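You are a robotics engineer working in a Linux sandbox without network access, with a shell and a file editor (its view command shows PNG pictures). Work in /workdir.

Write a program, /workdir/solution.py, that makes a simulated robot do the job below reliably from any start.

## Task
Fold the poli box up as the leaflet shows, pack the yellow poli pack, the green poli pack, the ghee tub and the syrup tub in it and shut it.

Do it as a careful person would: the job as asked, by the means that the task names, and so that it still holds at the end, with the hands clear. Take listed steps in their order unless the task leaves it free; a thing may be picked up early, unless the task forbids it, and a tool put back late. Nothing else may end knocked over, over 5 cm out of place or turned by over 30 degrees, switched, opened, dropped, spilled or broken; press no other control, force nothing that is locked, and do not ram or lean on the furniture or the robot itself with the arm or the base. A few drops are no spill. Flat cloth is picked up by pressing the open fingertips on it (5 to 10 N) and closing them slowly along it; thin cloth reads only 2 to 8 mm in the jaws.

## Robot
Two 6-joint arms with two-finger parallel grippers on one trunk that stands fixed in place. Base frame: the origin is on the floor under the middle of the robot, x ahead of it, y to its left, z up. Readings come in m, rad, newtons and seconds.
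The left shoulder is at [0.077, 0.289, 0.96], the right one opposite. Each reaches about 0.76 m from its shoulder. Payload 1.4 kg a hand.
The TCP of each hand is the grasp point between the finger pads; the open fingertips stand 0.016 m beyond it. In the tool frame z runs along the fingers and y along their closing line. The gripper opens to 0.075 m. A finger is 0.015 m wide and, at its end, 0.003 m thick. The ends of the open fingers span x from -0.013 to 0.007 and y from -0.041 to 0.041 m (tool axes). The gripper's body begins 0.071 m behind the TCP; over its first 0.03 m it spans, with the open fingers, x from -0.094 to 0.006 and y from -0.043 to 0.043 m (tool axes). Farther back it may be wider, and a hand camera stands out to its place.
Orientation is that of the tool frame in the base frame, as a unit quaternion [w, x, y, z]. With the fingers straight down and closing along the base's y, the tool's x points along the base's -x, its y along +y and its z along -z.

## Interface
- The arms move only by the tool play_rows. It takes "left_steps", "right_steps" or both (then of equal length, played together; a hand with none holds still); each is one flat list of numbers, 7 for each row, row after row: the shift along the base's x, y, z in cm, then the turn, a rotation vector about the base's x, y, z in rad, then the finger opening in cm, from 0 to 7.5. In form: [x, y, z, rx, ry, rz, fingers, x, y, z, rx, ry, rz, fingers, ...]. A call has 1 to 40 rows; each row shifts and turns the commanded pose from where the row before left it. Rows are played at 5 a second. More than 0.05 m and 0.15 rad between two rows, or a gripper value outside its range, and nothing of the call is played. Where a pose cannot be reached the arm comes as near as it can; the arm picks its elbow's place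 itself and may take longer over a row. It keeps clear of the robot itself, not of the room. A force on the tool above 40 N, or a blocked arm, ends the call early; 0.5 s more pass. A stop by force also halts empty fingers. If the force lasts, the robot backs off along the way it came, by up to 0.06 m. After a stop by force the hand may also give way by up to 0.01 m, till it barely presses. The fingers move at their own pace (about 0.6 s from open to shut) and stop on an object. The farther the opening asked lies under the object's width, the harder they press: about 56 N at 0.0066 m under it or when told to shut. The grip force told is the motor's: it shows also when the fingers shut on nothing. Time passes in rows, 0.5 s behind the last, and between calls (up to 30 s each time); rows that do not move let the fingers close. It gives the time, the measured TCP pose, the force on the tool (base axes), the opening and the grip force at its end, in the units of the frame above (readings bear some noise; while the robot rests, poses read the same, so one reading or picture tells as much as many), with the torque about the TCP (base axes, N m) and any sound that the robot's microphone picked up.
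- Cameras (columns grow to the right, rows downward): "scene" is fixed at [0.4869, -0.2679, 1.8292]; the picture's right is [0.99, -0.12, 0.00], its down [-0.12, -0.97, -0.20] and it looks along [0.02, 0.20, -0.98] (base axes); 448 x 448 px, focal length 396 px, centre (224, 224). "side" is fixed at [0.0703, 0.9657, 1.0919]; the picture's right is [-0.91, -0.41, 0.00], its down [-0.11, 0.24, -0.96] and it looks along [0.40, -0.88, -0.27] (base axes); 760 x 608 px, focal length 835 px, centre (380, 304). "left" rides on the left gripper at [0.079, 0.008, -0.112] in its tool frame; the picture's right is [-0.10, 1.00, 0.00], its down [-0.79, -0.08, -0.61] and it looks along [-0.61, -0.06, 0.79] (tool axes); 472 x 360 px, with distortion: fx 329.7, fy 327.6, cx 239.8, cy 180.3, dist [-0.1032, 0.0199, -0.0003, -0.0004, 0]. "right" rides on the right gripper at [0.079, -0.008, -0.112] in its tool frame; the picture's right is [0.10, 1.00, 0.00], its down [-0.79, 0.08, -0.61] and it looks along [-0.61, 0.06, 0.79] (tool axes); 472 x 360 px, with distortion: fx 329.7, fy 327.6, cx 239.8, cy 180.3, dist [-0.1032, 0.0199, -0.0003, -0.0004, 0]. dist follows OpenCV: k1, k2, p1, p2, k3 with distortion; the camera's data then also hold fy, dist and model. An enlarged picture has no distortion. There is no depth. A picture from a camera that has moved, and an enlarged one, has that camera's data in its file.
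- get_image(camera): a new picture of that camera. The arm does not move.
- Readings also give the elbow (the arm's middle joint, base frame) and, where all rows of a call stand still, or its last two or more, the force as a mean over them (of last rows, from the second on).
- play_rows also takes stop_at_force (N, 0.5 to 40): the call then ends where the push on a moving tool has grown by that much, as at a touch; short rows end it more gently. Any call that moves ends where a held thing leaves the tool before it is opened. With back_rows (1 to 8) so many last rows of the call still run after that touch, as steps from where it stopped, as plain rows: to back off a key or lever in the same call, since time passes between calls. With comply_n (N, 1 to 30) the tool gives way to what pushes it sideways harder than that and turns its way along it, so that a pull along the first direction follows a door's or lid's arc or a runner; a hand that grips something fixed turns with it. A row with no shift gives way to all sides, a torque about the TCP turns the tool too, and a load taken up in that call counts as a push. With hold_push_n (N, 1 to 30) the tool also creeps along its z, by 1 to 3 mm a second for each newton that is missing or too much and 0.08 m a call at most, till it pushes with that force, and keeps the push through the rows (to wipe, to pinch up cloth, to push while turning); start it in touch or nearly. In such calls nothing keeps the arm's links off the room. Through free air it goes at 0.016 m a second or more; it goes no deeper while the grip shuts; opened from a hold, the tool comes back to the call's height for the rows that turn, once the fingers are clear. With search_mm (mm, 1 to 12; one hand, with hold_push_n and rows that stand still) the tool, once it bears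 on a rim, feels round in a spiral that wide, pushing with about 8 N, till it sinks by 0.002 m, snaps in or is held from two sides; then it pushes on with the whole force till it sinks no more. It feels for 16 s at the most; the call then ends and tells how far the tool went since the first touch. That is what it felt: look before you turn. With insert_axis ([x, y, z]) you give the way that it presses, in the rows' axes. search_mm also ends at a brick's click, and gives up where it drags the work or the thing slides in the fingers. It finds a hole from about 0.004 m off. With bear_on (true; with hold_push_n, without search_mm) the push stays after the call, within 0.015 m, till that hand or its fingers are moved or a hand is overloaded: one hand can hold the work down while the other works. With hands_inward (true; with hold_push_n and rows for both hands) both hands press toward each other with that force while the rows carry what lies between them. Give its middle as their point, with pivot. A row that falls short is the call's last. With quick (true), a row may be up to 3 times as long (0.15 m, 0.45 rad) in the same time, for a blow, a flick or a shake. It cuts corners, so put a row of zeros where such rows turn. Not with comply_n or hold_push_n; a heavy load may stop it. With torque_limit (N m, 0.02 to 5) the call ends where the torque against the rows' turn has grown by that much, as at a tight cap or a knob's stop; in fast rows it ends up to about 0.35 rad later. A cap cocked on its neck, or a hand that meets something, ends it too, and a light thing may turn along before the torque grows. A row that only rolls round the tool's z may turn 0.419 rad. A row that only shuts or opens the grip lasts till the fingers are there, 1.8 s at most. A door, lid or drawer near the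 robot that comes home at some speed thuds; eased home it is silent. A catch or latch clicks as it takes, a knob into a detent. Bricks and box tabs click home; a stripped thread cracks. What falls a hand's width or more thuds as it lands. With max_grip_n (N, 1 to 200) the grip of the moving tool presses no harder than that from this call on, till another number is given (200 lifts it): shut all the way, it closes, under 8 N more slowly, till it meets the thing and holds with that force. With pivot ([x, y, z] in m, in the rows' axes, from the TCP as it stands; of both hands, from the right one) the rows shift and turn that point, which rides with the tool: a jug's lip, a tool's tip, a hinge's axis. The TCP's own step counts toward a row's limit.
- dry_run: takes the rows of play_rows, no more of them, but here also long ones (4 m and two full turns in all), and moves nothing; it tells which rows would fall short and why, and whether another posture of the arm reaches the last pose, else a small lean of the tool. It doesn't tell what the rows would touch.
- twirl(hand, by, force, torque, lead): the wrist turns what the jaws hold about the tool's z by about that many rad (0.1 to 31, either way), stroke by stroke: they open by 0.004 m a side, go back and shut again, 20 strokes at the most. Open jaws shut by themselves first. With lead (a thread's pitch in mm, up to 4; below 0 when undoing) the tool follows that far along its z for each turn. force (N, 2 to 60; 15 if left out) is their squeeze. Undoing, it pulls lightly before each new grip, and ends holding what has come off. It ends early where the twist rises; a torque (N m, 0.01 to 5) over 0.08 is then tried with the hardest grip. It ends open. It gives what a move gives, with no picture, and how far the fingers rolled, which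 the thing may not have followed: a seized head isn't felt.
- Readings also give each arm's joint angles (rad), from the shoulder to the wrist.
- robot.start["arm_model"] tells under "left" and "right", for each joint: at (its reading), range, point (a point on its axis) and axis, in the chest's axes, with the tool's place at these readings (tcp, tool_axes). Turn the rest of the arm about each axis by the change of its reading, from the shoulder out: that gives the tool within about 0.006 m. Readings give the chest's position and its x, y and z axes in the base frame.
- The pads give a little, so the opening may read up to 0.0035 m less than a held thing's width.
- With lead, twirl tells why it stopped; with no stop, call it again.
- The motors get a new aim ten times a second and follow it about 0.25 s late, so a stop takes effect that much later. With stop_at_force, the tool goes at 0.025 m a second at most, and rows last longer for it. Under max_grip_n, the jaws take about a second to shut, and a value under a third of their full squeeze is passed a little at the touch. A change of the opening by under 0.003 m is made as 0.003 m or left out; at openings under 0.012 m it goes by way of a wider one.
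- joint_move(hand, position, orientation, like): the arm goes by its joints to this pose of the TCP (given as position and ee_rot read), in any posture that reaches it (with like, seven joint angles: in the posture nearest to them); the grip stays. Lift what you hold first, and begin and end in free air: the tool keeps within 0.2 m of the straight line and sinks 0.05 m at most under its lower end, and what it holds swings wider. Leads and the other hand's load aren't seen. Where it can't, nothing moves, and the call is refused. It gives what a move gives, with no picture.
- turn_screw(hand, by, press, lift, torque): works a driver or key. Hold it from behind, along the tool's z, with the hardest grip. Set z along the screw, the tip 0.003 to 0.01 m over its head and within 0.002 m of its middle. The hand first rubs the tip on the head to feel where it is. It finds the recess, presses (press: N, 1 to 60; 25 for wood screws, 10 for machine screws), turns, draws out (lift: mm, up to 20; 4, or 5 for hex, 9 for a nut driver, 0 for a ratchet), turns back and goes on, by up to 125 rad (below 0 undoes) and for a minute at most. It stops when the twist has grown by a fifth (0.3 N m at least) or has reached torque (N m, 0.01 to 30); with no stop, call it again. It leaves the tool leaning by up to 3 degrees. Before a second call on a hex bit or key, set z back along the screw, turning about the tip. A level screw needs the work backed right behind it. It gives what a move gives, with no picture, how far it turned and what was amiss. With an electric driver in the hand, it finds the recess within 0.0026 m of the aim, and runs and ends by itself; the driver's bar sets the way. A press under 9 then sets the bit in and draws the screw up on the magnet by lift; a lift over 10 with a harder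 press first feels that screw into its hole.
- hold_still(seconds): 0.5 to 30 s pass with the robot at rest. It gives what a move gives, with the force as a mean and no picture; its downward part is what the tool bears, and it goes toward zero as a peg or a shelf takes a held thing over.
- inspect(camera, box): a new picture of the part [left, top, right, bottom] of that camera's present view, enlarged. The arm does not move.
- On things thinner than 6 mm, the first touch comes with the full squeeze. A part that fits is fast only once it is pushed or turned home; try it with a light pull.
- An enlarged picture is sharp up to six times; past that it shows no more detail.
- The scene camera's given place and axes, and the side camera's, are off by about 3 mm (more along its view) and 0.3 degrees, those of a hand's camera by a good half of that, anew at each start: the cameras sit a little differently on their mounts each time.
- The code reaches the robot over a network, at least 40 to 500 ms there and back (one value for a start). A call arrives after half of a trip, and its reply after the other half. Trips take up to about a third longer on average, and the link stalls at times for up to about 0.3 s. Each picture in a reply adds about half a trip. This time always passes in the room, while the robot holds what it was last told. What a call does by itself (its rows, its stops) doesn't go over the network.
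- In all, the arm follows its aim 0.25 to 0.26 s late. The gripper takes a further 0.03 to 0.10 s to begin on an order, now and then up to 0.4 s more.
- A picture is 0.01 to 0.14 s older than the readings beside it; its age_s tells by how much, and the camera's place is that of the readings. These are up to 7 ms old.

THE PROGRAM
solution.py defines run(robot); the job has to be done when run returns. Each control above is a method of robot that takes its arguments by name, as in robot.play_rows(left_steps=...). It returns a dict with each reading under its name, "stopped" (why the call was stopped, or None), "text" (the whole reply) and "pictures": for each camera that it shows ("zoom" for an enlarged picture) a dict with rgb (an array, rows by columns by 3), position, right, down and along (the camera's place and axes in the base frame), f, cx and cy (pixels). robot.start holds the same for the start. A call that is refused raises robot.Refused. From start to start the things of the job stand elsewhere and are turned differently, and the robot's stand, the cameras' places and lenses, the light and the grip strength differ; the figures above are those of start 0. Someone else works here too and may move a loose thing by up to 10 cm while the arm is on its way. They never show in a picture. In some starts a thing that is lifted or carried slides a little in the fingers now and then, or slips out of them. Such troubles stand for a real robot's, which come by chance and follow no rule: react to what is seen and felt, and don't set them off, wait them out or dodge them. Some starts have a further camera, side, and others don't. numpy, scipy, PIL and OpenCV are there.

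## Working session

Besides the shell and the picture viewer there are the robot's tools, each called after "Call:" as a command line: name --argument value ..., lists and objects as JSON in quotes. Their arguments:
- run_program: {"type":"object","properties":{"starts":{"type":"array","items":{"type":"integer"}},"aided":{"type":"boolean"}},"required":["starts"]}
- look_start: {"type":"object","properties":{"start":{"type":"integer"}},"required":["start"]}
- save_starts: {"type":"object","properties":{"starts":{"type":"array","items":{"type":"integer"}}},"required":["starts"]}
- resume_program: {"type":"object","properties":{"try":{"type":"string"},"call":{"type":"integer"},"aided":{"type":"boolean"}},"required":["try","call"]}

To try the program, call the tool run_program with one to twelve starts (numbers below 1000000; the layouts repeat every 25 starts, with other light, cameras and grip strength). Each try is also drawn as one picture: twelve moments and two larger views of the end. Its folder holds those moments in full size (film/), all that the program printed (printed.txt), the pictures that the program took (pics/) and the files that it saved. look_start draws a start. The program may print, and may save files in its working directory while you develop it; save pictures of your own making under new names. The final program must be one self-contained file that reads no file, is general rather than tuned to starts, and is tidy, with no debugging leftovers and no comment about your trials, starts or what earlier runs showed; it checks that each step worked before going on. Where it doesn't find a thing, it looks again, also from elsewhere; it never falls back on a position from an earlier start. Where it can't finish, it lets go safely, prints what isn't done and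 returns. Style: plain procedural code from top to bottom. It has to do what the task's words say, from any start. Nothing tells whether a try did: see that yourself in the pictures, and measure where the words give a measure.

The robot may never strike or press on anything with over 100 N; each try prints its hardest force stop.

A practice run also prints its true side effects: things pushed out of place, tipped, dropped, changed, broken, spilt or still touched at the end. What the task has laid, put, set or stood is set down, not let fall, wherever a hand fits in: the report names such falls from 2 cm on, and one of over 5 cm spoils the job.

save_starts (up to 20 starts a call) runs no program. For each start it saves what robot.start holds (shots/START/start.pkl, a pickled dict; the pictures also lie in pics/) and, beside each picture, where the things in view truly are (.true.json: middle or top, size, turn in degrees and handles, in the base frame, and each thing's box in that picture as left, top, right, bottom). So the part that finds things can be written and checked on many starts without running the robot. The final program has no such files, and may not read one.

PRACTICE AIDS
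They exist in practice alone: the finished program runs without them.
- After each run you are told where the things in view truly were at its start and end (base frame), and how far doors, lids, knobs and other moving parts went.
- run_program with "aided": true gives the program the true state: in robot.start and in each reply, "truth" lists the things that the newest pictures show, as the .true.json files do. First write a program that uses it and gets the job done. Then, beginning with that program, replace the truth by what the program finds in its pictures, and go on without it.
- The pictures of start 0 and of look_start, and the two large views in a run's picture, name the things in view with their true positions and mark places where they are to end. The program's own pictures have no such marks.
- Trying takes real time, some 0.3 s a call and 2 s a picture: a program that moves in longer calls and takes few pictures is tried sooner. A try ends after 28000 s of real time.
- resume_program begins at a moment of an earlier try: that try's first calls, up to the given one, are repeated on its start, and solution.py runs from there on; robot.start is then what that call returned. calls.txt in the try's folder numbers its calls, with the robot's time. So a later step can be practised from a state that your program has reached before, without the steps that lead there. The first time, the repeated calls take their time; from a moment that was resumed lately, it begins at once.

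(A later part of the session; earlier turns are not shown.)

```bash
cd /workdir && cat dev/60_pack.py && cat tmp/r135.py
```

```text
# ---------------------------------------------------------------- packing

GRIP_HEIGHT = 10.0  # of the fingertips above the bottom of what they hold
TILTS = (-25, -14, 0, 14, 28)


def pick_options(name, hands=HANDS):
    half, options = GOODS[name][0], []
    for tilt in TILTS:
        for yaw, sway in [(y, s) for y in (0, 180) for s in (-9, 0, 9)] if half is PACK else [(y, 0) for y in range(0, 360, 30)]:
            axes = turn(EZ, yaw) @ turn(EX, sway) @ turn(EY, tilt) @ DOWN
            grip = on_thing(S["goods"][name], EZ * GRIP_HEIGHT, axes, 2 * half[1] + 20)
            options += [(abs(tilt) / 4 + abs(sway), hand, [raised(grip, 95), grip], tilt) for hand in hands]
    return options


def goal(name, quarter):
    """Where a thing is to lie, with the rows in the box turned by so many right angles. The front stays free for the flap."""
    return np.r_[to_world(turn(EZ, 90 * quarter) @ [*GOODS[name][1], CARD] + EY * 9), S["box"][3] + quarter * np.pi / 2]


def place_options(name, quarters, hands=HANDS, tilts=TILTS):
    half, options = GOODS[name][0], []
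    for tilt in tilts:
        for quarter in quarters:
            for yaw in (0, 180) if half is PACK else (90, 270):
                axes = turn(EZ, yaw) @ turn(EY, max(tilt, -18)) @ DOWN
                grip = on_thing(goal(name, quarter), EZ * GRIP_HEIGHT, axes, 2 * half[1] + 7)
                options += [(0, hand, [raised(grip, 95), grip], (tilt, quarter)) for hand in hands]
    return options


def others(name):
    return [solid(pose, GOODS[k][0]) for k, pose in S["goods"].items() if k != name]


def pack_plan(name):
    """The merit of the best way to take a thing and lay it in the box, and the two options."""
    picks, places = rank(pick_options(name), panels() + others(name), enough=10), rank(place_options(name, S["quarters"]), panels(), enough=4)
    pairs = [(a[0] + b[0], a[1], b[1]) for a in picks for b in places if a[1][1] == b[1][1] and a[1][3] == b[1][3][0]]
    return max(pairs, key=lambda pair: pair[0], default=(-np.inf, None, None))


def bring_together(names):
    """Slide the box and the tray to where one hand can take the things of these names from the one to the other."""
    def picking(trays, hand):
        merits = np.array([rough_merits(pick_options(k, [hand]), S["tray"], trays, [], others(k), 10) if carrier(k) == "tray"
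                           else np.zeros(len(trays)) for k in names])
        return merits[0] + np.maximum(merits[1:], -12).sum(0) / 2

    boxes, box_ways, box_route = ways("box")
    boxes, box_ways = np.vstack([S["box"], boxes[::3]]), np.r_[0, box_ways[::3] + 0.15]
    trays, tray_ways, _ = ways("tray", np.full(PLAN[3:], 900.0))
    some = (np.arange(len(trays)) % 3 == 0) | (tray_ways < 0.1)
    index = tuple(np.round((trays - S["tray"])[:, [0, 1, 3]] / GRID[[0, 1, 3]]).astype(int).T + 30)
    low, c, s = shape_of("box"), np.cos(trays[:, 3]), np.sin(trays[:, 3])
    best = (-np.inf, None, None)
    for hand in HANDS:
        placing = np.max([np.min([rough_merits(place_options(k, [quarter], [hand], (-14, 0)), S["box"], boxes, [], panels(), 4)
                                  for k in names], 0) for quarter in S["quarters"]], 0) * 2 - 15 * box_ways
        taking = np.full(len(trays), -np.inf)
        taking[some] = picking(trays[some], hand) - 15 * tray_ways[some]
        for k in spread(boxes, placing, 250):
            if placing[k] + taking.max() + 5 > best[0]:
                x, y, _ = np.moveaxis(to_world(low[low[:, 2] < 45], boxes[k])[:, None] - trays[:, :3], -1, 0) / MM
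                gaps = np.maximum(np.abs(x * c + y * s) - TRAY[0], np.abs(y * c - x * s) - TRAY[1]).min(0)
                free = np.zeros((61, 61, 61), bool)
                free[index], free[29:32, 29:32, 29:32] = gaps > 12, True
                labels = ndimage.label(free, np.ones((3, 3, 3)))[0]
                total = np.where(labels[index] == labels[30, 30, 30], placing[k] + taking + np.minimum(gaps, 40) / 8, -np.inf)
                best = max(best, (total.max(), boxes[k], hand), key=lambda entry: entry[0])
    if best[1] is None:
        raise Setback("no hand can reach both the box and the " + names[0])
    slide("box", box_route(best[1]))
    trays, lengths, route = ways("tray")
    start, best, merits = S["tray"], (pack_plan(names[0])[0], S["tray"]), picking(trays, best[2]) - 15 * lengths
    for k in spread(trays, merits, 25):
        shift("tray", trays[k])
        merit = pack_plan(names[0])[0]
        shift("tray", start)
        if merit > best[0] + 2:
            best = merit, trays[k]
        if best[0] > 2:
            break
    slide("tray", route(best[1]))


def pack_one(name, pick, place):
    hand, start = pick[1], S["goods"][name]

    def held():
        return abs(gap(hand) - 2 * GOODS[name][0][1]) < 6

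    def lay(above, grip):
        travel(hand, shut(above), 100, carrying=True)
        move(hand, shut(grip), step=6, carrying=True)
        play({hand: [grip] * 3}, max_grip_n=200)

    travel(hand, pick[2][0])
    if not measure(name, corrected(hand_picture(hand)), 0.016, 8):
        raise Setback("the " + name + " is not where it was")
    above, grip = (carried(pose, start, S["goods"][name]) for pose in pick[2])
    move(hand, above, grip, step=8)
    play({hand: [shut(grip)] * 7}, max_grip_n=12)
    if held():
        move(hand, shut(above), step=10, carrying=True)
    if not held():
        raise Setback("the " + name + " is not in the hand")
    try:
        lay(*place[2])
    except Setback:
        if held():
            lay(above, grip)
        else:
            S["goods"][name] = np.r_[S["aim"][hand][0][:2], S["goods"][name][2:]]
        raise
    S["goods"][name], S["quarters"] = goal(name, place[3][1]), [place[3][1]]
    move(hand, place[2][0], step=8)
    park(hand)


def in_place(name):
    off = S["goods"][name] - goal(name, S["quarters"][0])
    return np.linalg.norm(off[:2]) < 0.016 and (GOODS[name][0] is TUB or abs(np.sin(off[3])) < 0.2)


def pack_goods():
    for name in GOODS:
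        for _ in range(5):
            try:
                look_at("tray")
                look_at(name)
                if pack_plan(name)[0] < 0:
                    bring_together([k for k in GOODS if k not in S["packed"]])
                    look_at(name)
                _, pick, place = pack_plan(name)
                if pick:
                    pack_one(name, pick, place)
            except Setback as reason:
                recover(reason)
            look_at("box")
            look_at(name)
            if in_place(name):
                break
        if carrier(name) != "box":
            raise Trouble("the " + name + " is not packed")
        S["packed"].append(name)
exec(open('/workdir/tmp/env.py').read())
DBG['keep']=False
S.update(unz('runs/107_start135/state_342.pkz')[0]); S['setbacks']={h:[] for h in HANDS}; S.update(unz('runs/107_start135/m_383_GT.pkz')[0]); S['quarters']=[3]
_,pick,place=pack_plan('ghee tub'); print(desc(pick), S['goods']['ghee tub']*1000, S['room']['right'])
def play(paths,**k):
    (h,path),=paths.items(); p,R,o,_=(a[0] for a in stacked([path])); B=balls(h,inverse(h,p,R)[0],o)
    for k in range(0,len(path)):
        i=(B[k,:,1]-RADII).argmin(); j=(B[k,:,2]-RADII).argmin()
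        if k>17: print(k+1,(p[k]*1000).round(),'ymin',i,(B[k,i]*1000).round(),round((B[k,i,1]-RADII[i])*1000),'clutter',round(np.maximum(S['clutter'][cells(B[k])]-RADII*1000,(B[k,:,2]-RADII-TABLE-.11)*1000).min()))
travel('right',pick[2][0])
```

```bash
cd /workdir && cat dev/25_plan.py dev/50_fold.py
```

```text
# ---------------------------------------------------------------- keeping clear
# The arms are modelled as balls, obstacles as convex solids (A, b), which hold the points x with A x <= b.

# x, y, z and radius in the tool frame (mm); a finger's y counts from its pad
FINGER_BALLS = np.array([
    (-1, 2, 11, 5), (3, 3, -2, 5), (-17, 3, -1, 6), (2, 5, -20, 7), (-31, 5, -19, 8), (0, 7, -40, 9), (-24, 7, -42, 12),
    (-48, 7, -36, 10), (-70, 8, -52, 11), (-88, 9, -58, 11), (-6, 11, -60, 14)], float)
HAND_BALLS = np.array([
    (-10, 30, -80, 20), (-10, -30, -80, 20), (-80, 32, -76, 22), (-80, -32, -76, 22), (-44, 24, -80, 24), (-44, -24, -80, 24),
    (-44, 0, -118, 33), (-74, 0, -98, 20), (88, 0, -113, 24), (48, 0, -119, 12), (12, 0, -124, 12)], float)
RADII = MM * np.r_[FINGER_BALLS[:, 3], FINGER_BALLS[:, 3], HAND_BALLS[:, 3], 35, 42, 50, 36, 36, 36, 42, 58, 58, [42] * 5]
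UPPER = -5  # the last balls are the upper arm's
TIP_BALLS = [0, len(FINGER_BALLS)]
BIG_BALLS = np.r_[TIP_BALLS, 6, 6 + len(FINGER_BALLS), np.flatnonzero(RADII > 0.0125)]
FRONT_BALLS = np.arange(2 * len(FINGER_BALLS) + len(HAND_BALLS))
PARKED = np.array([-0.5, -0.55, 1.28, 1.45, np.pi / 2, 0.0])


def other(hand):
    return HANDS[1 - HANDS.index(hand)]


def block(centre, axes, half):
    A = np.vstack([axes.T, -axes.T])
    return A, A @ centre + np.r_[half, half]


SHELF = block(np.array([0.06, 0, 0.841]), np.eye(3), [0.12, 0.438, 0.063])


def slab(name, frames):
    """A panel of the box as an obstacle."""
    outline = cv2.convexHull(np.array(PANELS[name][3], np.float32))[:, 0].astype(float)
    sides = np.roll(outline, -1, 0) - outline
    A = np.vstack([np.c_[sides[:, 1], -sides[:, 0], 0 * sides[:, 0]] / np.linalg.norm(sides, axis=1)[:, None], EZ, -EZ])
    b = np.r_[(A[:-2, :2] * outline).sum(1), CARD, 0] * MM
    R, t = frames[name]
    A = A @ (box_axes() @ R).T
    return A, b + A @ to_world(t)


def panels(skip=(), **changes):
    """The raised panels as obstacles."""
    frames = panel_frames({**S["angles"], **changes})
    return [slab(name, frames) for name, (R, t) in frames.items() if name not in skip and (R[2, 2] < 0.99 or t[2] > 8)]


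def sweeping(states, touched=(), skip=()):
    """The panels as obstacles that change from pose to pose; the fingers may meet those that are touched."""
    frames = [panel_frames({**S["angles"], **state}) for state in states]
    raised = [name for name in PANELS if name not in skip and any(f[name][0][2, 2] < 0.99 or f[name][1][2] > 8 for f in frames)]
    slabs = {name: [np.array(a) for a in zip(*(slab(name, f) for f in frames))] for name in raised}
    return [(A, b, 2 * len(FINGER_BALLS) * (name in touched)) for name, (A, b) in slabs.items()]


def balls(hand, q, opening, cal=None):
    """The middles of the arm's balls, at one or many sets of joint angles."""
    p, R, points, axes = forward(hand, q, cal)
    finger = FINGER_BALLS[:, :3] + np.asarray(opening, float)[..., None, None] / 2 * EY
    local = np.concatenate([finger, finger * [1, -1, 1], HAND_BALLS[:, :3] + 0 * finger[..., :1, :]], -2) * MM
    elbow, knuckle, wrist = (points[..., k, :] for k in (2, 3, 4))
    above = cross(knuckle - elbow, axes[..., 1, :]) / FOREARM
    links = [wrist, wrist - S["feet"][hand][1] * 0.066 * axes[..., 4, :], knuckle + 0.15 * (wrist - knuckle)]
    links += [knuckle + (elbow - knuckle) * s + max(0.018, 0.04 * s * (s < 1)) * above for s in (0.15, 0.3, 0.45, 0.6, 0.8, 1)]
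    links += [elbow + (points[..., 1, :] - elbow) * s for s in (0.15, 0.4, 0.65, 0.9, 1.15)]
    return np.concatenate([p[..., None, :] + local @ np.swapaxes(R, -1, -2), np.stack(links, -2)], -2)


def distance(middles, solid):
    A, b, first = (*solid, 0)[:3]
    return ((A @ middles[..., first:UPPER, :].swapaxes(-1, -2) - b[..., None]).max(-2) - RADII[first:UPPER]).min(-1)


def squares(a, b):
    """The squared distances between two sets of points."""
    return (a * a).sum(-1)[..., None] + (b * b).sum(-1)[..., None, :] - 2 * a @ b.swapaxes(-1, -2)


def stacked(paths):
    return [np.array([[pose[k] for pose in path] for path in paths]) for k in range(4)]


def assess(hand, p, R, opening, load, solids):
    """For paths of equal length: the least clearance (mm), and the balls as they stand and as they are commanded."""
    q, room = inverse(hand, p, R)
    loaded_q = q + (jacobian(hand, q) @ load[..., None])[..., 0] / STIFFNESS
    command = loaded_q - S["cal"][hand][:6]
    room = np.minimum(room, joint_room(hand, command))
    middles, sent = balls(hand, q, opening), balls(hand, command, opening, AS_READ)
    height, index = middles[..., 2] - RADII - TABLE, cells(middles)
    own = np.sqrt(squares(middles[..., UPPER + 1:, :], middles[..., FRONT_BALLS, :]).min(-2))
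    gaps = [(room - 0.03) * 0.25, (room > 0.03) - 0.5, 2 * (MOST_GIVE - np.linalg.norm(forward(hand, loaded_q)[0] - p, axis=-1)),
            np.delete(height, TIP_BALLS, -1).min(-1) + 0.012, (own - RADII[FRONT_BALLS]).min(-1) - 0.05,
            np.where(height < 0.012, 2 * S["top"][index] * MM - 0.016, 1).min(-1),
            np.maximum(S["clutter"][index] * MM - RADII, height - 0.11).min(-1), distance(sent, SHELF) - 0.012]
    gaps += [distance(middles, solid) for solid in (SHELF, *S["room"].values(), *solids)]
    return np.min([g.min(1) for g in gaps], 0) / MM, np.stack([middles, sent], 2).reshape(len(p), -1, len(RADII), 3)


def apart(one, many):
    """The least distance (mm) between the balls of one path and those of each of many paths."""
    a, b = (np.float32(middles[..., BIG_BALLS, :] - [0.4, 0, TABLE]) for middles in (one, many))
    d = np.sqrt(np.abs(squares(a, b.reshape(-1, 3)).min(0))) - RADII[BIG_BALLS, None].astype(np.float32)
    return (d.min(0).reshape(b.shape[:-1]) - RADII[BIG_BALLS]).min((1, 2)) / MM


def rank(options, solids, least=0, enough=20):
    """Options are (cost, hand, path, details). Gives those that are clear, best first, with merit and balls.

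    An option that has led to a setback has less merit from then on.
    """
    ranked = []
    for hand in HANDS:
        own = [option for option in options if option[1] == hand]
        if own:
            p, R, opening, load = stacked([option[2] for option in own])
            gaps, middles = assess(hand, p, R, opening, load, solids)
            merits = np.minimum(gaps, enough) - [option[0] for option in own]
            for place, axes, _, _ in S["setbacks"][hand]:
                merits -= 8 * (np.linalg.norm(p[:, -1] - place, axis=1) + 0.1 * np.linalg.norm(R[:, -1] - axes, axis=(1, 2)) < 0.025)
            ranked += [entry for g, *entry in zip(gaps, merits, own, middles) if g > least]
    return sorted(ranked, key=lambda entry: -entry[0])


def choose(works, holds):
    """The best pair of ranked options, one for each hand, in which the arms keep apart and the blank does not spin."""
    best = (-np.inf, None, None)
    for hand in HANDS:
        partners = [entry for entry in holds if entry[1][1] != hand]
        if not partners:
            continue
        merits, middles = np.array([entry[0] for entry in partners]), np.array([entry[2] for entry in partners])
        press, _, late = partners[0][1][3]
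        for merit, option, own in [entry for entry in works if entry[1][1] == hand][:40]:
            twist = np.abs([cross(p - middles[:, 0, 0], load[:3])[:, 2] + load[5] for p, _, _, load in option[2]]).max(0)
            total = merit + merits - 40 * np.maximum(twist - 0.2 * (press > 0), 0)
            fit = np.flatnonzero((twist < 0.5) & (total + 30 > best[0]))[:250]
            if len(fit):
                gaps = apart(own[2 * late:], middles[fit])
                total = np.where(gaps > 4, total[fit] + np.minimum(gaps, 30), -np.inf)
                if total.max() > best[0]:
                    best = total.max(), option, partners[fit[total.argmax()]][1]
    return best


def plan(works, obstacles, holds=None, hold_obstacles=(), *shapes):
    """The merit of the best way to do a job, and its options for the working hand and for the holding one.

    A job is the options and obstacles for the working hand, a function that gives the options for the holding
    hand, that hand's obstacles, and then the shapes through which the box passes.
    """
    ranked = rank(works, [*obstacles, tray_solid()])
    if not ranked or (elbow_room("box", S["box"][None], swept(shapes), None, shapes) if shapes else footing("box", S["box"][None])) < 3:
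        return -np.inf, None, None
    return choose(ranked, rank(holds(), [*hold_obstacles, tray_solid()])) if holds else (ranked[0][0] + 50, ranked[0][1], None)


def standing(hand):
    p, R, opening, _ = S["aim"][hand]
    return balls(hand, inverse(hand, p, R)[0], opening)[None, None]


def hovering(hand, pose, height):
    """Joint angles that have the fingertips straight above their place in a pose; the tool leans outward if it has to."""
    p, R = raised(pose, height)[:2]
    leans = np.array([turn(unit(cross(p - S["feet"][hand][0], EZ)), a) for a in range(0, 70, 5)]) @ R
    q, room = inverse(hand, p + (R[:, 2] - leans[:, :, 2]) * TIP * MM, leans)
    return q[np.argmax(np.minimum(room, 0.05))]


def travel(hand, pose, height=90, thing=None, **options):
    """Go up, across by the joints, and down to a pose, by the lowest way that is clear, if the thing is still there."""
    start, rng = S["aim"][hand], np.random.default_rng(0)
    low, high = S["ranges"][hand].T + S["cal"][hand][:6] + [[0.04, 0.04, 0.42, 0.04, 0.04, 0.04], [-0.04] * 6]
    solids = [SHELF, *S["room"].values(), *(panels() if "box" in S else [])]
    lifts, best = height + np.array([0, 50, 110, 170]), (-np.inf, None)
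    for k in range(300):
        ends = lifts[[k // 3] * 2] if k < 12 else rng.choice(lifts, 2)
        q0, q1 = (np.clip(hovering(hand, a, lift), low, high) for a, lift in zip((start, pose), ends))
        middle = (q0 + q1) / 2
        via = (middle, middle - [0, 0.35, 0, -0.2, 0, 0], (middle + PARKED) / 2)[k % 3] + rng.normal(0, 0.3, 6) * (k >= 12)
        via = np.clip(via, low + 0.06, high - 0.06)
        across = swing(hand, q0, via, pose[2]) + swing(hand, via, q1, pose[2])
        p, R, opening, _ = (a[0] for a in stacked([across]))
        middles = balls(hand, inverse(hand, p, R)[0], opening)
        gaps = [distance(middles, solid).min() for solid in solids] + [(middles[..., 2] - RADII).min() - TABLE - 0.025]
        gaps += [(p @ A.T - b).max(-1).min() - 0.045 for A, b in solids if options.get("carrying")]
        clear = min(min(gaps) / MM, apart(middles, standing(other(hand)))[0], 25)
        if clear > best[0] + 2:
            best = clear, line(start, pose_at(hand, q0, start[2])) + across
        if best[0] > 22 - k / 12:
            break
    if best[0] < 5:
        print("tight travel", hand, best[0])
    if thing:
        play({hand: best[1]})
        make_sure(thing)
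    play({hand: best[1] * (not thing) + line(best[1][-1], pose, 25)}, **options)


def park(hand):
    """Lift the hand and put it out of the way."""
    goal = pose_at(hand, PARKED, S["aim"][hand][2])
    if np.linalg.norm(goal[0] - S["aim"][hand][0]) > MM:
        travel(hand, goal, 130)
    p, R = S["sent"][hand]
    if hand in S["unsure"] or np.linalg.norm(p - read_pose(hand)[0]) > 0.012:
        S["reply"] = S["robot"].joint_move(hand=hand, position=p.tolist(), like=S["reply"][hand + "_joint angles"],
                                           orientation=np.roll(Rotation.from_matrix(R).as_quat(), 1).tolist())
        S["unsure"].discard(hand)


def let_go():
    """From whatever state: take off all load, open the fingers, draw them back and park the hands; a holding one goes last."""
    for _ in range(4):
        try:
            first, last = sorted(HANDS, key=lambda hand: (gap(hand) < 1, -S["aim"][hand][0][2]))
            if gap(last) < 1 and S["aim"][last][0][2] < TABLE + 0.03:
                move(last, loaded(S["aim"][last], -EZ * 8))
            for hand in (first, last):
                p, R, opening, _ = S["aim"][hand]
                if p[2] < TABLE + 0.3:
                    move(hand, (p, R, opening, NO_LOAD))
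                    opening = 75.0 * (gap(hand) > 1)
                    for _ in range(2):
                        if gap(hand) < opening - 5:
                            play({hand: [(p, R, opening, NO_LOAD)] * 5}, max_grip_n=200)
                    back = p + (EZ - 3 * R[:, 2]) * 0.01
                    if inverse(hand, back, R)[1] > 0.03:
                        move(hand, (back, R, opening, NO_LOAD), step=10)
                park(hand)
            return
        except Setback as reason:
            print("while drawing back:", reason)
    raise Trouble("the hands cannot get clear")


def retract():
    """Draw both hands up from where they start, and turn them aside."""
    paths = {}
    for hand in HANDS:
        high = np.r_[joints(hand)[0], PARKED[1:]]
        paths[hand] = swing(hand, joints(hand), high, 75.0) + swing(hand, high, PARKED, 75.0)
    play(paths)
    for hand in HANDS:
        park(hand)


# ---------------------------------------------------------------- folding

TORQUE = 1.6  # what a crease needs to go on folding, N mm for each mm of its length
OVERFOLD = 152.0  # folded this far, a crease comes back to about a right angle


def springs_back_to(angle):
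    return max(0.0, 0.62 * (angle - 13))


def on_panel(name, point, angle=None):
    """Where a point of the flat blank is now, or would be with its panel at this angle."""
    point = np.asarray(point, float)
    while name != "base":
        parent, hinge, axis, _ = PANELS[name]
        hinge = np.array([*hinge, CARD / 2])
        point = turn(axis, S["angles"][name] if angle is None else angle) @ (point - hinge) + hinge
        name, angle = parent, None
    return point


def facing(out, flip):
    """Tool axes with the fingers straight down, closing along a direction."""
    return np.array([cross(flip * out, -EZ), flip * out, -EZ]).T


def pad_corner(axes, side, opening):
    """The lowest corner of a finger's pad, in the tool frame."""
    return np.array([np.clip(-60 * axes[2, 0], -6.3, 6.3), side * opening / 2, TIP])


def holds_at(places, press, push=(0, 0, 0)):
    """A function that gives the options for pressing the blank on the table with shut fingers, at places (cost, x, y)."""
    tilts = ((0, 0), (15, -15), (15, 15), (22, 0), (32, -15), (32, 15), (35, 0), (46, 0))
    costs, heights, leans = (np.array(column) for column in zip(*(
        (tilt / 12 + abs(sway) / 15 + abs(roll) / 60, CARD + 2 + tilt / 15, turn(EY, -tilt) @ turn(EX, sway) @ turn(EZ, roll) @ DOWN)
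        for tilt, sway in tilts for roll in (-90, -45, 0, 45, 90))))

    def options():
        found, force = [], box_axes() @ push - EZ * press
        for hand in HANDS:
            for cost, x, y in places:
                axes = turn(EZ, heading(hand, to_world([x, y, 0]))) @ leans
                arms = axes[:, :, 2] * TIP * MM
                poses = zip(to_world([x, y, 0]) + np.outer(heights * MM, EZ) - arms, axes, 0 * costs, np.c_[force + 0 * arms, cross(arms, force)])
                found += [(cost + more, hand, [pose], (press, 0.65, 0)) for more, pose in zip(costs, poses)]
        return found

    return options


def take_hold(hold):
    _, hand, (pose,), (press, *_) = hold
    loose = (*pose[:3], NO_LOAD)
    travel(hand, displaced(loose, EZ * 0.012), 90, "box")
    move(hand, loose, loaded(pose, -EZ * press), step=4)


def loaded(pose, force):
    """The pose with a force (base frame) at the fingertips."""
    return (*pose[:3], np.r_[force, np.cross(pose[1][:, 2] * TIP * MM, force)])


def work(hand, poses, hold, step=5.0):
    """Move one hand while the other holds the blank down and against its push."""
    path, last = [], S["aim"][hand]
    for pose in poses:
        path += line(last, pose, step)
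        last = pose
    held = [loaded(hold[2][0], -hold[3][1] * pose[3][:3] * [1, 1, 0] - EZ * hold[3][0]) for pose in path]
    play({hand: path, hold[1]: held})


def pinch_and_turn(hand, strokes, hold, dwell=0.0):
    come, fold, back, go = strokes
    if hold:
        take_hold(hold)
    travel(hand, come[0], 80, None if hold else "box")
    move(hand, come[1], step=8)
    play({hand: [come[2]] * 4})
    if not 0.8 < gap(hand) < 7:
        raise Setback("the pinch missed")
    move(hand, *fold, step=10)
    if dwell:
        S["reply"] = S["robot"].hold_still(seconds=dwell)
    move(hand, *back, step=10)
    play({hand: [go[0]] * 3})
    move(hand, go[1], step=12)


def roll_and_hold(hand, strokes, hold):
    """A crease that is held folded for a while springs back less."""
    pinch_and_turn(hand, strokes, hold, 5.0)


def attempt(job, action, expected, good=50):
    """Do a job once, get the hands clear, and see how near the panels have come to the angles that are expected."""
    chosen = []
    try:
        (_, hand, _, strokes), hold = chosen = ready(job, good)
        action(hand, strokes, hold)
        park(hand)
        park(other(hand))
    except Setback as reason:
        for _, hand, path, _ in filter(None, chosen):
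            S["setbacks"][hand].append(path[-1])
        recover(reason)
    look_at("box", expected)


def handiest(names, least, job):
    """One after the other, the panel that is easiest to work on of those that do not yet rest at the least angle."""
    failures = dict.fromkeys(names, 0)
    for tries in range(4 * len(names) + 4):
        left = [name for name in names if S["angles"][name] < least - min(6, 2 * (tries // len(names)))]
        if not left:
            return
        name = max(left, key=lambda name: (-failures[name], plan(*job(name))[0])) if left[1:] else left[0]
        before = S["angles"][name]
        yield name
        failures[name] += S["angles"][name] < before + 15
    raise Trouble("the " + left[0] + " will not stay folded")
```

```bash
cd /workdir && cat dev/65_shut.py dev/70_run.py; sed -n 1,200p dev/20_arm.py | sed -n '95,225p'
```

```text
# ---------------------------------------------------------------- shutting

def shut_stroke(flip, lean, side):
    """The open fingers straddle the lid's end: the rear one draws the lid down, the front one tucks the flap in."""
    rest = S["angles"]["back wall"] + S["angles"]["lid"]

    def pose(total, length, pitch, down, tuck=0.0, opening=75, off=0.0):
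        point, normal = on_lid(0, length, lid_state(total))
        axes = turn(EX, pitch) @ turn(EY, side) @ facing(EY, flip)
        tip = point - normal * (off + 1.5)
        held, front = tool(tip, axes, opening, (0, flip * (opening + 3) / 2, TIP), normal * down), tip - opening * flip * axes[:, 1]
        return (*held[:3], held[3] + exerting(held, front, tuck * unit(on_lid(0, 0, lid_state(total))[0] - front))[3])

    draw, low = [], np.clip(rest, 161, 166)
    for total in np.linspace(rest, max(rest, low - 4), 8):
        pitch = np.interp(total, (60, 157), (lean, -3))
        overhang = np.radians(max(0.0, pitch + 90 - total))
        draw.append(pose(total, np.interp(total, (110, 157), (183 - 30 * np.cos(overhang), 150)), pitch, 0.5, off=30 * np.sin(overhang)))
    spare = on_panel("lid flap", (0, 367.5, 0))[1] - to_box(draw[0][0] + draw[0][1][:, 2] * TIP * MM)[1] + 37.5
    # the lid's angle, the rear tip's place on it, the tool's pitch to it, the pushes on lid and flap, the opening
    steps = [(low - 2, 146, 16, 1, 0, 75), (low, 134, 12, 1, 0, 75), (low, 136, 15, 1, 1, 64), (low, 131, 19, 1, 3, 64),
             (low, 125, 21, 1.5, 6, 64), (low, 119, 21, 2, 9, 64), (low, 113, 20, 2.5, 12, 64), (166, 113, 20, 2.5, 12, 64),
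             (172, 113, 20, 2.5, 11, 64), (172, 116, 19, 2, 3, 75), (172, 122, 16, 2, 0, 75), (173, 124, 5, 3, 0, 75),
             (176, 124, 0, 7, 0, 75), (180, 124, -4, 9, 0, 75)]
    tuck = [pose(total, length, pitch + total - 180, *more) for total, length, pitch, *more in steps]
    return [displaced(draw[0], box_axes()[:, 1] * spare / 2 * MM)] + draw, tuck


def backing_options():
    options = []
    for x in (-12, 0, 12):
        for lean in (0, 8, 16):
            for side in (-25, 0, 25):
                for roll in (-30, 0, 30, 150, 180, 210):
                    axes = turn(EX, -lean) @ turn(EY, side) @ turn(EZ, roll) @ DOWN
                    pose = tool((x, 103, 38), axes, 0, force=-EY * 10)
                    options += [(max(0, lean - 8) + abs(side) / 8 + abs(x) / 6 + (roll % 180 > 0), hand, [pose], (0, 1, 3)) for hand in HANDS]
    return options


def shut_job():
    works = []
    for flip in (-1, 1):
        for lean in (-12, 0, 15):
            for side in (-20, -10, 0, 10, 20):
                draw, tuck = strokes = shut_stroke(flip, lean, side)
                keys = [draw[0], draw[3], draw[5], tuck[1], tuck[6], tuck[8], tuck[-1]]
                works += [(max(lean, 0) / 3 + abs(side) / 2, hand, keys, strokes) for hand in HANDS]
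    rest = S["angles"]["back wall"] + S["angles"]["lid"]
    return works, [], backing_options, [], *[lid_state(a) for a in np.linspace(rest, 180, 5)]


def righting(hand, pose):
    """The added load that would bring a hand to the height over the lid and to the pitch of a pose."""
    (p, R), J = true_pose(hand), jacobian(hand, joints(hand))
    ways = np.array([[*box_axes() @ turn(EX, -15) @ EZ, 0, 0, 0], [0, 0, 0, *box_axes()[:, 0]]])
    give = J.T / STIFFNESS @ J + np.diag([4e-4] * 3 + [0.01] * 3)
    return ways.T @ np.linalg.solve(ways @ give @ ways.T, ways @ np.r_[pose[0] - p, rotvec(pose[1] @ R.T)])


def tuck_flap(hand, tuck, backing, last_try):
    """Go through the tuck step by step, and each time make up for what the hand is off. Tells whether the lid has gone down."""
    more = NO_LOAD
    for k, pose in enumerate(tuck):
        path = line(S["aim"][hand], (*pose[:3], pose[3] + more), 5, 3)
        held = line(S["aim"][other(hand)], loaded(backing, -pose[3][:3] * [1, 1, 0]), rows=len(path))
        play({hand: path, other(hand): held}, max_grip_n=200)
        ahead = (true_pose(hand)[0] - pose[0] - true_pose(other(hand))[0] + backing[0]) @ box_axes()[:, 1]
        if k < 8 and not last_try and not -0.016 < ahead < 0.03:
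            return False
        more = more + 0.7 * righting(hand, pose) if k < 8 else more * 0.6
        more /= max(1, np.linalg.norm(more[:3]) / 8, np.linalg.norm(more[3:]) / 1.2)
    return (true_pose(hand)[0] - tuck[-1][0])[2] < 0.01


def shut_lid(hand, strokes, hold):
    draw, tuck = strokes
    backing, rest = (*hold[2][0][:3], NO_LOAD), dict(S["angles"])
    behind = displaced(backing, box_axes()[:, 1] * 0.02)
    travel(hand, draw[0], 200, "box")
    move(hand, *draw[1:], step=10)
    S["angles"].update(lid_state(160))
    travel(other(hand), behind, 110)
    S["angles"] = rest
    move(other(hand), backing, step=5)
    for tries in range(4):
        if tuck_flap(hand, tuck, backing, tries == 3):
            break
        move(other(hand), backing)
        shift = box_axes()[:, 1] * ((true_pose(other(hand))[0] - backing[0]) @ box_axes()[:, 1])
        backing, *tuck = (displaced(pose, shift) for pose in (backing, *tuck))
    move(hand, (*tuck[-1][:3], NO_LOAD), raised(tuck[-1], 110), step=6)
    move(other(hand), backing, behind, step=5)


def flush_job():
    """One fingertip presses the lid down till the other one comes to rest on the front wall."""
    works = []
    for flip in (-1, 1):
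        for lean in (-35, -18, 0, 18, 35):
            axes = turn(EY, lean) @ facing(EY, flip)
            poses = [tool((0, -78, z + abs(lean) / 12), axes, 28, force=-EZ * force) for z, force in ((100, 0), (52, 2), (51, 14))]
            works += [(abs(lean) / 3, hand, poses, poses) for hand in HANDS]
    return works, []


def shut_box():
    for _ in range(6):
        ajar = 180 - S["angles"]["back wall"] - S["angles"]["lid"]
        if ajar < 3:
            return
        attempt(*((flush_job, press_down) if ajar < 8 else (shut_job, shut_lid)), {"back wall": 88.0, "lid": 93.0, "lid flap": 87.0}, 44)
    raise Trouble("the lid does not stay shut")


def tray_home():
    """Put the tray back where it stood; if the box is in the way, slide that off first."""
    def off(poses):
        return np.linalg.norm((poses - S["home"]) * WAY, axis=-1)

    for _ in range(4):
        if off(S["tray"]) < 0.018:
            return
        try:
            trays, _, route = ways("tray")
            if off(trays).min() > 0.025:
                boxes, lengths, route = ways("box")
                lane = distances(fill([footprint(S["tray"] + (S["home"] - S["tray"]) * s, TRAY) for s in np.linspace(0, 1, 9)]))
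                room = np.minimum(lane[cells(placed(shape_of("box"), boxes))].min(1), 25)
                slide("box", best_route(boxes, room - 30 * lengths, route))
            else:
                slide("tray", route(S["home"]))
        except Setback as reason:
            recover(reason)
            look_at("box")
    if off(S["tray"]) > 0.04:
        raise Trouble("the tray is not back in its place")


# ---------------------------------------------------------------- the job

def survey():
    """Find the blank, the tray, the goods and what else is on the table, and calibrate the arms and cameras."""
    first = camera_of(S["robot"].start["pictures"]["scene"])
    cams = [dict(first, hidden=robot_mask(first))]
    S["flat edges"], S["edges"] = flat_edges(), box_edges()
    retract()
    for _ in range(4):
        S["scene"] = scene_picture()
        cams.append(S["scene"])
        S["box"] = find_blank(corrected(S["scene"]), TABLE)[0]
        read_room(cams)
        try:
            if calibrate(scene_picture(surroundings("box", 0.01))):
                break
        except Setback as reason:
            print("setback:", reason)
            let_go()
        cams = []
    else:
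        raise Trouble("the flat blank cannot be measured")
    inward, along_table = np.r_[S["inward"], 0], np.r_[cross(EZ, S["inward"]), 0]
    past_tray = look_over(S["tray"] + 0.2 * along_table * np.sign((S["tray"] - S["box"]) @ along_table), (0.36, 0.5), 3)
    read_room([corrected(cam) for cam in cams], past_tray, look_over(S["box"] + 0.26 * inward, (0.45, 0.55), 3))
    look_at("tray")
    S["home"] = S["tray"]
    cam = corrected(scene_picture(surroundings("tray", 0.01)))
    for name in GOODS:
        S["goods"][name] = S["tray"] + [0, 0, 0.004, 0]
        if not measure(name, cam, 0.13, 90):
            look_at(name)


STEPS = {"look round": survey, "fold up the sides": fold_sides, "fold in the ears": fold_ears, "lock the front wall": fold_front,
         "fold the lid": fold_lid, "pack the goods": pack_goods, "shut the box": shut_box}


def run(robot):
    begin(robot)
    left = list(STEPS)
    try:
        while left:
            STEPS[left[0]]()
            left.pop(0)
    except (Trouble, Setback, robot.Refused) as reason:
        print("Stopped, as", reason, "- not done:", ", ".join(left))
    try:
        let_go()
        if "home" in S:
            tray_home()
    except (Trouble, Setback, robot.Refused) as reason:
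        print("Not tidied up:", reason)
    return S["reply"][hand + "_finger_gap"] / MM


def felt(hand):
    """The force and moment that the tool exerts, from how far the joints stay behind their commands."""
    q = joints(hand)
    J = jacobian(hand, q)
    torques = STIFFNESS * (inverse(hand, *S["sent"][hand], AS_READ)[0] - q - S["lead"][hand])
    scale = np.diag([1, 1, 1, 0.05, 0.05, 0.05]) * 20
    A = J @ scale / (STIFFNESS * FRICTION)[:, None]
    return scale @ np.linalg.solve(A.T @ A + np.eye(6), A.T @ (torques / (STIFFNESS * FRICTION)))


def true_pose(hand):
    q = joints(hand)
    return forward(hand, q + joint_errors(hand, q, felt(hand)))[:2]


def rebase(hand):
    """Take up the robot's own view that the hand is commanded to where it stands."""
    S["sent"][hand], S["lead"][hand] = read_pose(hand), np.zeros(6)
    S["aim"][hand] = (*true_pose(hand), S["aim"].get(hand, (0, 0, 75.0))[2], NO_LOAD)
    S["unsure"].add(hand)


def begin(robot):
    start = robot.start
    S.update(robot=robot, reply=start, feet={}, ranges={}, cal={"scene": np.zeros(6)}, aim={}, sent={}, lead={}, unsure=set(),
             setbacks={hand: [] for hand in HANDS}, clicks=0, alarms=0, room={}, paper={}, sights=[], angles=dict.fromkeys(PANELS, 0.0), goods={}, packed=[], quarters=(0, 1, 3))
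    for hand in HANDS:
        model = start["arm_model"][hand]
        S["feet"][hand] = np.add(start["chest position"], [*model["point"][0][:2], 0]), model["axis"][0][2]
        S["ranges"][hand] = np.array(model["range"])[JOINTS]
        S["cal"][hand] = ARM_GUESS.copy()
        rebase(hand)


def between(a, b, s):
    """The pose at the fraction s of the way from a to b."""
    return a[0] + (b[0] - a[0]) * s, rot(rotvec(b[1] @ a[1].T) * s) @ a[1], a[2] + (b[2] - a[2]) * s, a[3] + (b[3] - a[3]) * s


def line(a, b, step=35.0, rows=1):
    """Rows from pose a to pose b, at most step mm apart."""
    angle = np.linalg.norm(rotvec(b[1] @ a[1].T))
    n = int(np.ceil(max(rows, np.linalg.norm(b[0] - a[0]) / (step * MM), angle / min(0.12, step * 0.012),
                        np.linalg.norm(b[3][:3] - a[3][:3]) / 1.5)))
    return [between(a, b, (k + 1) / n) for k in range(n)]


def rows_for(hand, poses):
    """The rows that take a hand through poses, allowing for its errors, its softness and its friction."""
    (p0, R0), rows = S["sent"][hand], []
    q = inverse(hand, *S["aim"][hand][:2])[0]
    for p, R, opening, load in poses:
        before, q = q, inverse(hand, p, R)[0]
        S["lead"][hand] = np.clip(S["lead"][hand] + 2 * (q - before), -FRICTION, FRICTION)
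        give = jacobian(hand, q) @ load / STIFFNESS
        share = min(1.0, MOST_GIVE / (np.linalg.norm(forward(hand, q + give)[0] - p) + 1e-9))
        command = q - joint_errors(hand, q, load * share) + give * share + S["lead"][hand]
        p, R = forward(hand, np.clip(command, S["ranges"][hand][:, 0] + [0, 0, 0.3, 0, 0, 0], S["ranges"][hand][:, 1]), AS_READ)[:2]
        shift, spin = p - p0, rotvec(R @ R0.T)
        shift *= min(1.0, 0.049 / (np.linalg.norm(shift) + 1e-9))
        spin *= min(1.0, 0.148 / (np.linalg.norm(spin) + 1e-9))
        rows += [*(shift * 100), *spin, np.clip(opening / 10, 0, 7.5)]
        p0, R0 = p0 + shift, rot(spin) @ R0
    S["sent"][hand], S["aim"][hand] = (p0, R0), poses[-1]
    return [float(v) for v in rows]


def play(paths, carrying=False, **options):
    """Move the hands through poses, one a row. A move that is cut short is a setback."""
    count, first = max(len(path) for path in paths.values()), 0
    while first < count:
        rows = range(first, min(first + 40, count))
        steps = {hand + "_steps": rows_for(hand, [path[min(k, len(path) - 1)] for k in rows]) for hand, path in paths.items()}
        reply = S["reply"] = S["robot"].play_rows(**steps, **options)
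        S["clicks"] += sum(line.count("click") for line in reply["text"].splitlines() if line.startswith("heard"))
        first += len(rows)
        if reply["stopped"] or "hand out of reach" in reply["text"]:
            for hand in paths:
                rebase(hand)
            row = re.search(r"stopped in row (\d+).*left the tool", reply["text"])
            short = np.array(re.findall(r"short by ([\d.]+) m and ([\d.]+) rad", reply["text"]), float)
            if row and not carrying:
                first = rows[0] + int(row[1])
            elif reply["stopped"] or not len(short) or (short > [0.005, 0.07]).any():
                raise Setback(reply["stopped"] or "a pose was out of reach")


def move(hand, *poses, step=35.0, rows=1, **options):
    path, last = [], S["aim"][hand]
    for pose in poses:
        path += line(last, pose, step, rows)
        last = pose
    play({hand: path}, **options)


def tool(point, axes, opening, at=(0, 0, TIP), force=(0, 0, 0), moment=(0, 0, 0)):
    """The pose that has the tool's point `at` (mm) at `point` and exerts a force there; all else in the box frame."""
    B, arm = box_axes(), axes @ np.asarray(at, float)
    load = np.r_[B @ force, B @ (cross(arm * MM, np.asarray(force)) + moment)]
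    return to_world(np.asarray(point, float) - arm), B @ axes, float(opening), load


def heading(hand, p):
```

```bash
cd /workdir && cat tmp/room.py | head -40; cat tmp/env.py; cat dev/90_dbg.py
```

```text
exec(open('/workdir/tmp/env.py').read())
from PIL import Image
import json
from pc import pic
def rd(f):
    j=json.load(open(f[:-4]+'.json')); j['rgb']=np.array(Image.open(f).convert('RGB')); return camera_of(j)
def as_hand(f):
    hand=f[:-4].split('_')[-1]; c=rd(f); ref=next(s[0] if isinstance(s,(tuple,list)) else s for s in S['sights'] if (s[0] if isinstance(s,(tuple,list)) else s).get('hand')==hand)
    p0,R0=ref['tool']; R=c['axes']@ref['axes'].T@R0; p=c['position']-R@R0.T@(ref['position']-p0)
    mask=np.zeros(c['rgb'].shape[:2],np.uint8)
    for part in gripper_parts(75): paint(mask,c,p+part*MM@R.T)
    c.update(hand=hand,q=inverse(hand,p,R,AS_READ)[0],tool=(p,R),hidden=cv2.dilate(mask,np.ones((15,15)))>0); return c
def inputs(run):
    R=f'/workdir/runs/{run}/'; f=f'/workdir/tmp/roomin/{run}.pkz'
    d,n=unz(sorted(glob.glob(R+'state_*'),key=lambda f:int(f.split('_')[-1][:-4]))[0]); S.update(d)
    first=rd(R+'pics/000_scene.png'); keep=S['reply']; S['reply']=dict(keep)
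    for h in HANDS:
        q=np.zeros(7); q[JOINTS]=as_hand(R+f'pics/000_{h}.png')['q']; S['reply'][h+'_joint angles']=q
    first['hidden']=robot_mask(first); S['reply']=keep
    L=[l.split() for l in open(R+'calls.txt')]; L=[(int(l[0]),l[-1] if len(l)==4 else l[3]) for l in L if l[0].isdigit()]
    ins=[k for k,w in L if 'inspect' in w]; gi=[k for k,w in L if 'get_image' in w]
    k0=next(k for k in ins if k>30); k1=next(k for k in ins if k>k0+3); six=[corrected(as_hand(pic(run,k))) for k in gi if k0<k<k1][:6]
    return [corrected(first),corrected(S['scene'])],six[:3],six[3:]
def show(extra=()):
    v=np.clip(DBG['view'] if 'view' in DBG else plan_view(corrected(S['scene']),TABLE),0,255).astype(np.uint8).copy()
    P=plan_points(TABLE+0.01).copy(); P[...,2]=TABLE+0.01
    ms=[(S['clutter']==0,(255,0,0)),(S['top']>0,(0,0,255)),(fill([footprint(S['tray'],TRAY)]),(0,255,0))]+[((P@A.T-b).max(-1)<0,(255,0,255)) for A,b in S['room'].values()]
    for m,c in ms: cv2.drawContours(v,cv2.findContours(np.uint8(m),cv2.RETR_LIST,cv2.CHAIN_APPROX_NONE)[0],-1,c,1)
    return v[::-1,::-1]
if __name__=='__main__':
    src=open('dev/42_room.py').read().replace('    tint = np.log','    DBG["view"]=view\n    tint = np.log'); exec(src)
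    ims=[]
    for run in sys.argv[2:]:
        a=inputs(run); S['room']={}; read_room(*a); print(run,'edge %.1f'%np.degrees(np.arctan2(*S['inward'][::-1][-2:] if len(S['inward'])==3 else S['inward'][::-1])),bx(S['tray']))
        im=show().copy(); cv2.putText(im,run[-3:],(5,20),0,.7,(255,255,0),2); ims.append(im)
    c=int(sys.argv[1]); ims+=[0*ims[0]]*(-len(ims)%c)
    im=np.vstack([np.hstack(ims[i:i+c]) for i in range(0,len(ims),c)]); Image.fromarray(im).save('tmp/a.png')
import pickle,sys,glob,json,time,os
os.chdir('/workdir'); sys.path.insert(0,'tmp')
for f in sorted(glob.glob('dev/[1-9]?_*.py')): exec(compile(open(f).read(),f,'exec'))
class Fake:
    def __init__(s,i): s.start=pickle.load(open(f'shots/{i}/start.pkl','rb'))
def things(i): return json.load(open(glob.glob(f'shots/{i}/pics/*scene.true.json')[0]))['things']
def true_box(i):
    b=[t for t in things(i) if t['name']=='poli box'][0]; return np.array([*b['centre'][:2],.74,np.radians(b['yaw'])])


import pickle, time, zlib, sys, traceback
np.set_printoptions(precision=1, suppress=True, linewidth=200)
DBG = dict(q=None, truth=[], T={}, n=0, t0=time.time(), keep=True)
class Counter:
    def __init__(s, r, n=0): s.r = r; s.n = n; s.start = getattr(r, "start", None); s.Refused = getattr(r, "Refused", None)
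    def __getattr__(s, k):
        def f(**kw):
            s.n += 1
            s.last = getattr(s.r, k)(**kw)
            odd = [l for l in s.last['text'].split('\n') if l and not l.startswith(('left_', 'right_', 'chest', 't:', 'left joints', 'right joints', 'stops so far', 'head pan'))]
            if odd and k in ('play_rows', 'hold_still', 'joint_move'):
                print('   >>', s.n, '/'.join(f.name for f in traceback.extract_stack()[-3:-7:-1]), [l[:150] for l in odd])
            if s.last.get('pictures'): DBG['truth'] = s.last.get('truth', [])
            return s.last
        return f
def slim(): return {k: v for k, v in S.items() if k != 'robot'}
def save(tag):
    if DBG['keep']: open(f'state_{S["robot"].n}.pkz', 'wb').write(zlib.compress(pickle.dumps((slim(), S['robot'].n)), 1))
    print('@%d %s t=%.0f real=%.0f' % (S['robot'].n, tag, S['reply'].get('t', 0), time.time() - DBG['t0']))
def unz(path): return pickle.loads(zlib.decompress(open(path, 'rb').read()))
def load(robot, path):
    d, n = unz(path); S.update(d); S.setdefault('setbacks', {h: [] for h in HANDS}); S['robot'] = Counter(robot, n); S['edges'] = box_edges()
AB = lambda n: ''.join(w[0] for w in n.split()).upper()
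def ang(A=None): return ' '.join('%s=%.0f' % (AB(k), v) for k, v in (A or S['angles']).items() if abs(v) > .5)
def desc(o):
    if o is None: return None
    p, R = o[2][min(1, len(o[2]) - 1)][:2]; q = inverse(o[1], p, R)[0]
    return '%s c%.0f %s t%d r%d' % (o[1][0], o[0], to_box(p + R[:, 2] * .016).round().astype(int).tolist(), np.degrees(np.arccos(-R[2, 2])), np.degrees(q[5]))
def lag(h):
    p, R = true_pose(h)[:2]; a = S['aim'][h]; B = box_axes()
    return 'lag %s %+.0fd F %s' % (((p + R[:, 2] * .016 - a[0] - a[1][:, 2] * .016) @ B / MM).round().astype(int), np.degrees(rotvec(R @ a[1].T) @ B[:, 0]), (felt(h)[:3] @ B).round().astype(int))
def bx(b): return np.round(b * [1000, 1000, 0, 57.3])[[0, 1, 3]].astype(int).tolist()
def side(at=(0, 0, 40), size=0.3):
    if 'side' not in S['robot'].start['pictures'] and 'side' not in S: return
    c = camera_of(S.setdefault('side', S['robot'].start['pictures'].get('side'))); P = to_world(at); u = project(c, P); s = size / 2 * c['f'] / ((P - c['position']) @ c['axes'][:, 2])
    H, W = c['rgb'].shape[:2]; s = min(s, H / 2 - 1); u = np.clip(u, s, [W - s, H - s])
    return S['robot'].inspect(camera='side', box=[int(u[0] - s), int(u[1] - s), int(u[0] + s), int(u[1] + s)])
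def wrap(name):
    def deco(f):
        old = globals()[name]
        def g(*a, **k): return f(old, *a, **k)
        g.__name__ = name; globals()[name] = g
    return deco
@wrap('track_box')
def _(f, *a): DBG['q'] = f(*a); return DBG['q']
@wrap('locate')
def _(f, *a): r = f(*a); DBG['q'] = r[1]; return r
@wrap('fit_blank')
def _(f, *a): r = f(*a); print('%.2f' % r[2], end=' '); return r
@wrap('solve_calibration')
def _(f):
    r = f()
    if len(r) > 9: DBG['miss'] = np.round(r).astype(int).tolist()
    return r
@wrap('calibrate')
def _(f, *a): r = f(*a); print('\ncal', r, DBG.get('miss'), bx(S['box']), 'z %.1f' % (S['box'][2] * 1000)); return r
@wrap('measure')
def _(f, name, cam, reach, spin, expected={}):
    start, A = place_of(name).copy(), dict(S['angles']); small = {k: pickle.loads(pickle.dumps(S[k])) for k in ('box', 'angles', 'goods', 'tray', 'paper', 'room', 'cal', 'feet', 'packed')}
    t = time.process_time(); ok = f(name, cam, reach, spin, expected); T = DBG['truth']; p = place_of(name)
    if DBG['keep']: open(f'm_{S["robot"].n}_{AB(name)}.pkz', 'wb').write(zlib.compress(pickle.dumps((small, name, cam, reach, spin, expected, T)), 1))
    s = '    see %s #%d%s%s q%.2f %s d%s' % (AB(name) if name in GOODS else name, S['robot'].n, ' ' + cam['hand'] if 'hand' in cam else '', ' WIDE' * (reach > .1), DBG['q'], '' if ok else 'NO', bx(p - start))
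    own = [t for t in T if t['name'] == ('poli box' if name == 'box' else 'poli pack' if 'pack' in name else name)]
    if own:
        t = min(own, key=lambda t: np.linalg.norm(t['centre'][:2] - p[:2])); e = p - np.r_[t['centre'], np.radians(t['yaw'])]
        e[3] = (e[3] + np.pi / 2) % np.pi - np.pi / 2; s += ' err%s' % bx(e) + (' tilt%d' % t['tilt'] if t.get('tilt') else '')
    if name == 'box':
        now = {t['name'][9:]: t['now'] for t in T if 'now' in t}
        s += ' ' + ' '.join('%s=%.0f%s' % (AB(k), v, '(%.0f)' % now[k] if k in now else '') for k, v in S['angles'].items() if k in expected or abs(v - A[k]) > 3 or abs(v - now.get(k, v)) > 4)
    print(s); return ok
@wrap('ready')
def _(f, *a): t = time.process_time(); w, h = f(*a); print('  ready', bx(S['box']), 'merit %.0f' % DBG['m'], desc(w), desc(h), 'cpu %.0f' % (time.process_time() - t)); return w, h
@wrap('plan')
def _(f, *a): r = f(*a); DBG['m'] = r[0]; return r
@wrap('attempt')
def _(f, job, action, expected, *a): print(action.__name__, ang(expected) if expected else ''); f(job, action, expected, *a); save('done')
@wrap('slide')
def _(f, name, path): print('  slide', name, bx(S[name]), '->', None if path is None else bx(path[-1])); f(name, path)
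@wrap('pack_one')
def _(f, name, pick, place): print('pack', name, desc(pick), desc(place), pick[3], place[3]); f(name, pick, place)
for _k, _f in list(STEPS.items()):
    def _g(_f=_f, _k=_k): print('==', _k); globals()[_f.__name__](); save('stage ' + _k)
    STEPS[_k] = _g
_run = run
@wrap('move')
def _(f, hand, *a, **k):
    if DBG['keep'] and sys._getframe(2).f_code.co_name == 'drag' and len(a) > 2 and a[0][3].any():
        f(hand, *a[:-2], **k); print('      drag', lag(hand)); a = a[-2:]
    f(hand, *a, **k)
@wrap('work')
def _(f, hand, *a): f(hand, *a); print('      work', lag(hand)) if 'sent' in S and DBG['keep'] else 0
def run(robot):
    sys.stdout = open('log.txt', 'w', buffering=1)
    try: _run(Counter(robot))
    except Exception: traceback.print_exc(file=sys.stdout)
    print('END', S['robot'].n, 'real %.0f' % (time.time() - DBG['t0']), ang())
def resume(robot, path, first, last=None):
    sys.stdout = open('log.txt', 'w', buffering=1)
    load(robot, path); names = list(STEPS)
    try:
        for k in names[first:last]: STEPS[k]()
        if last is None: let_go(); tray_home()
    except Exception: traceback.print_exc(file=sys.stdout)
    print('END', S['robot'].n, ang())
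def peek(tag, *hands):
    r = S['reply']; now = {}
    for h in hands:
        T = S['robot'].get_image(camera=h).get('truth', []); now.update({t['name'][9:]: t['now'] for t in T if 'now' in t})
        b = [t for t in T if t['name'] == 'poli box']
        if b: now['box'] = (to_box(np.array(b[0]['centre'])).round().astype(int).tolist(), round((b[0]['yaw'] - np.degrees(S['box'][3]) + 90) % 180 - 90), b[0].get('tilt', 0))
    print('  peek', tag, '#%d' % S['robot'].n, ' '.join('%s gap %.1f f %.0f %s' % (h[0], gap(h), r[h + '_finger_force'], lag(h)) for h in hands), '|', ' '.join('%s=%s' % (AB(k), round(v) if k != 'box' else v) for k, v in now.items()))
```

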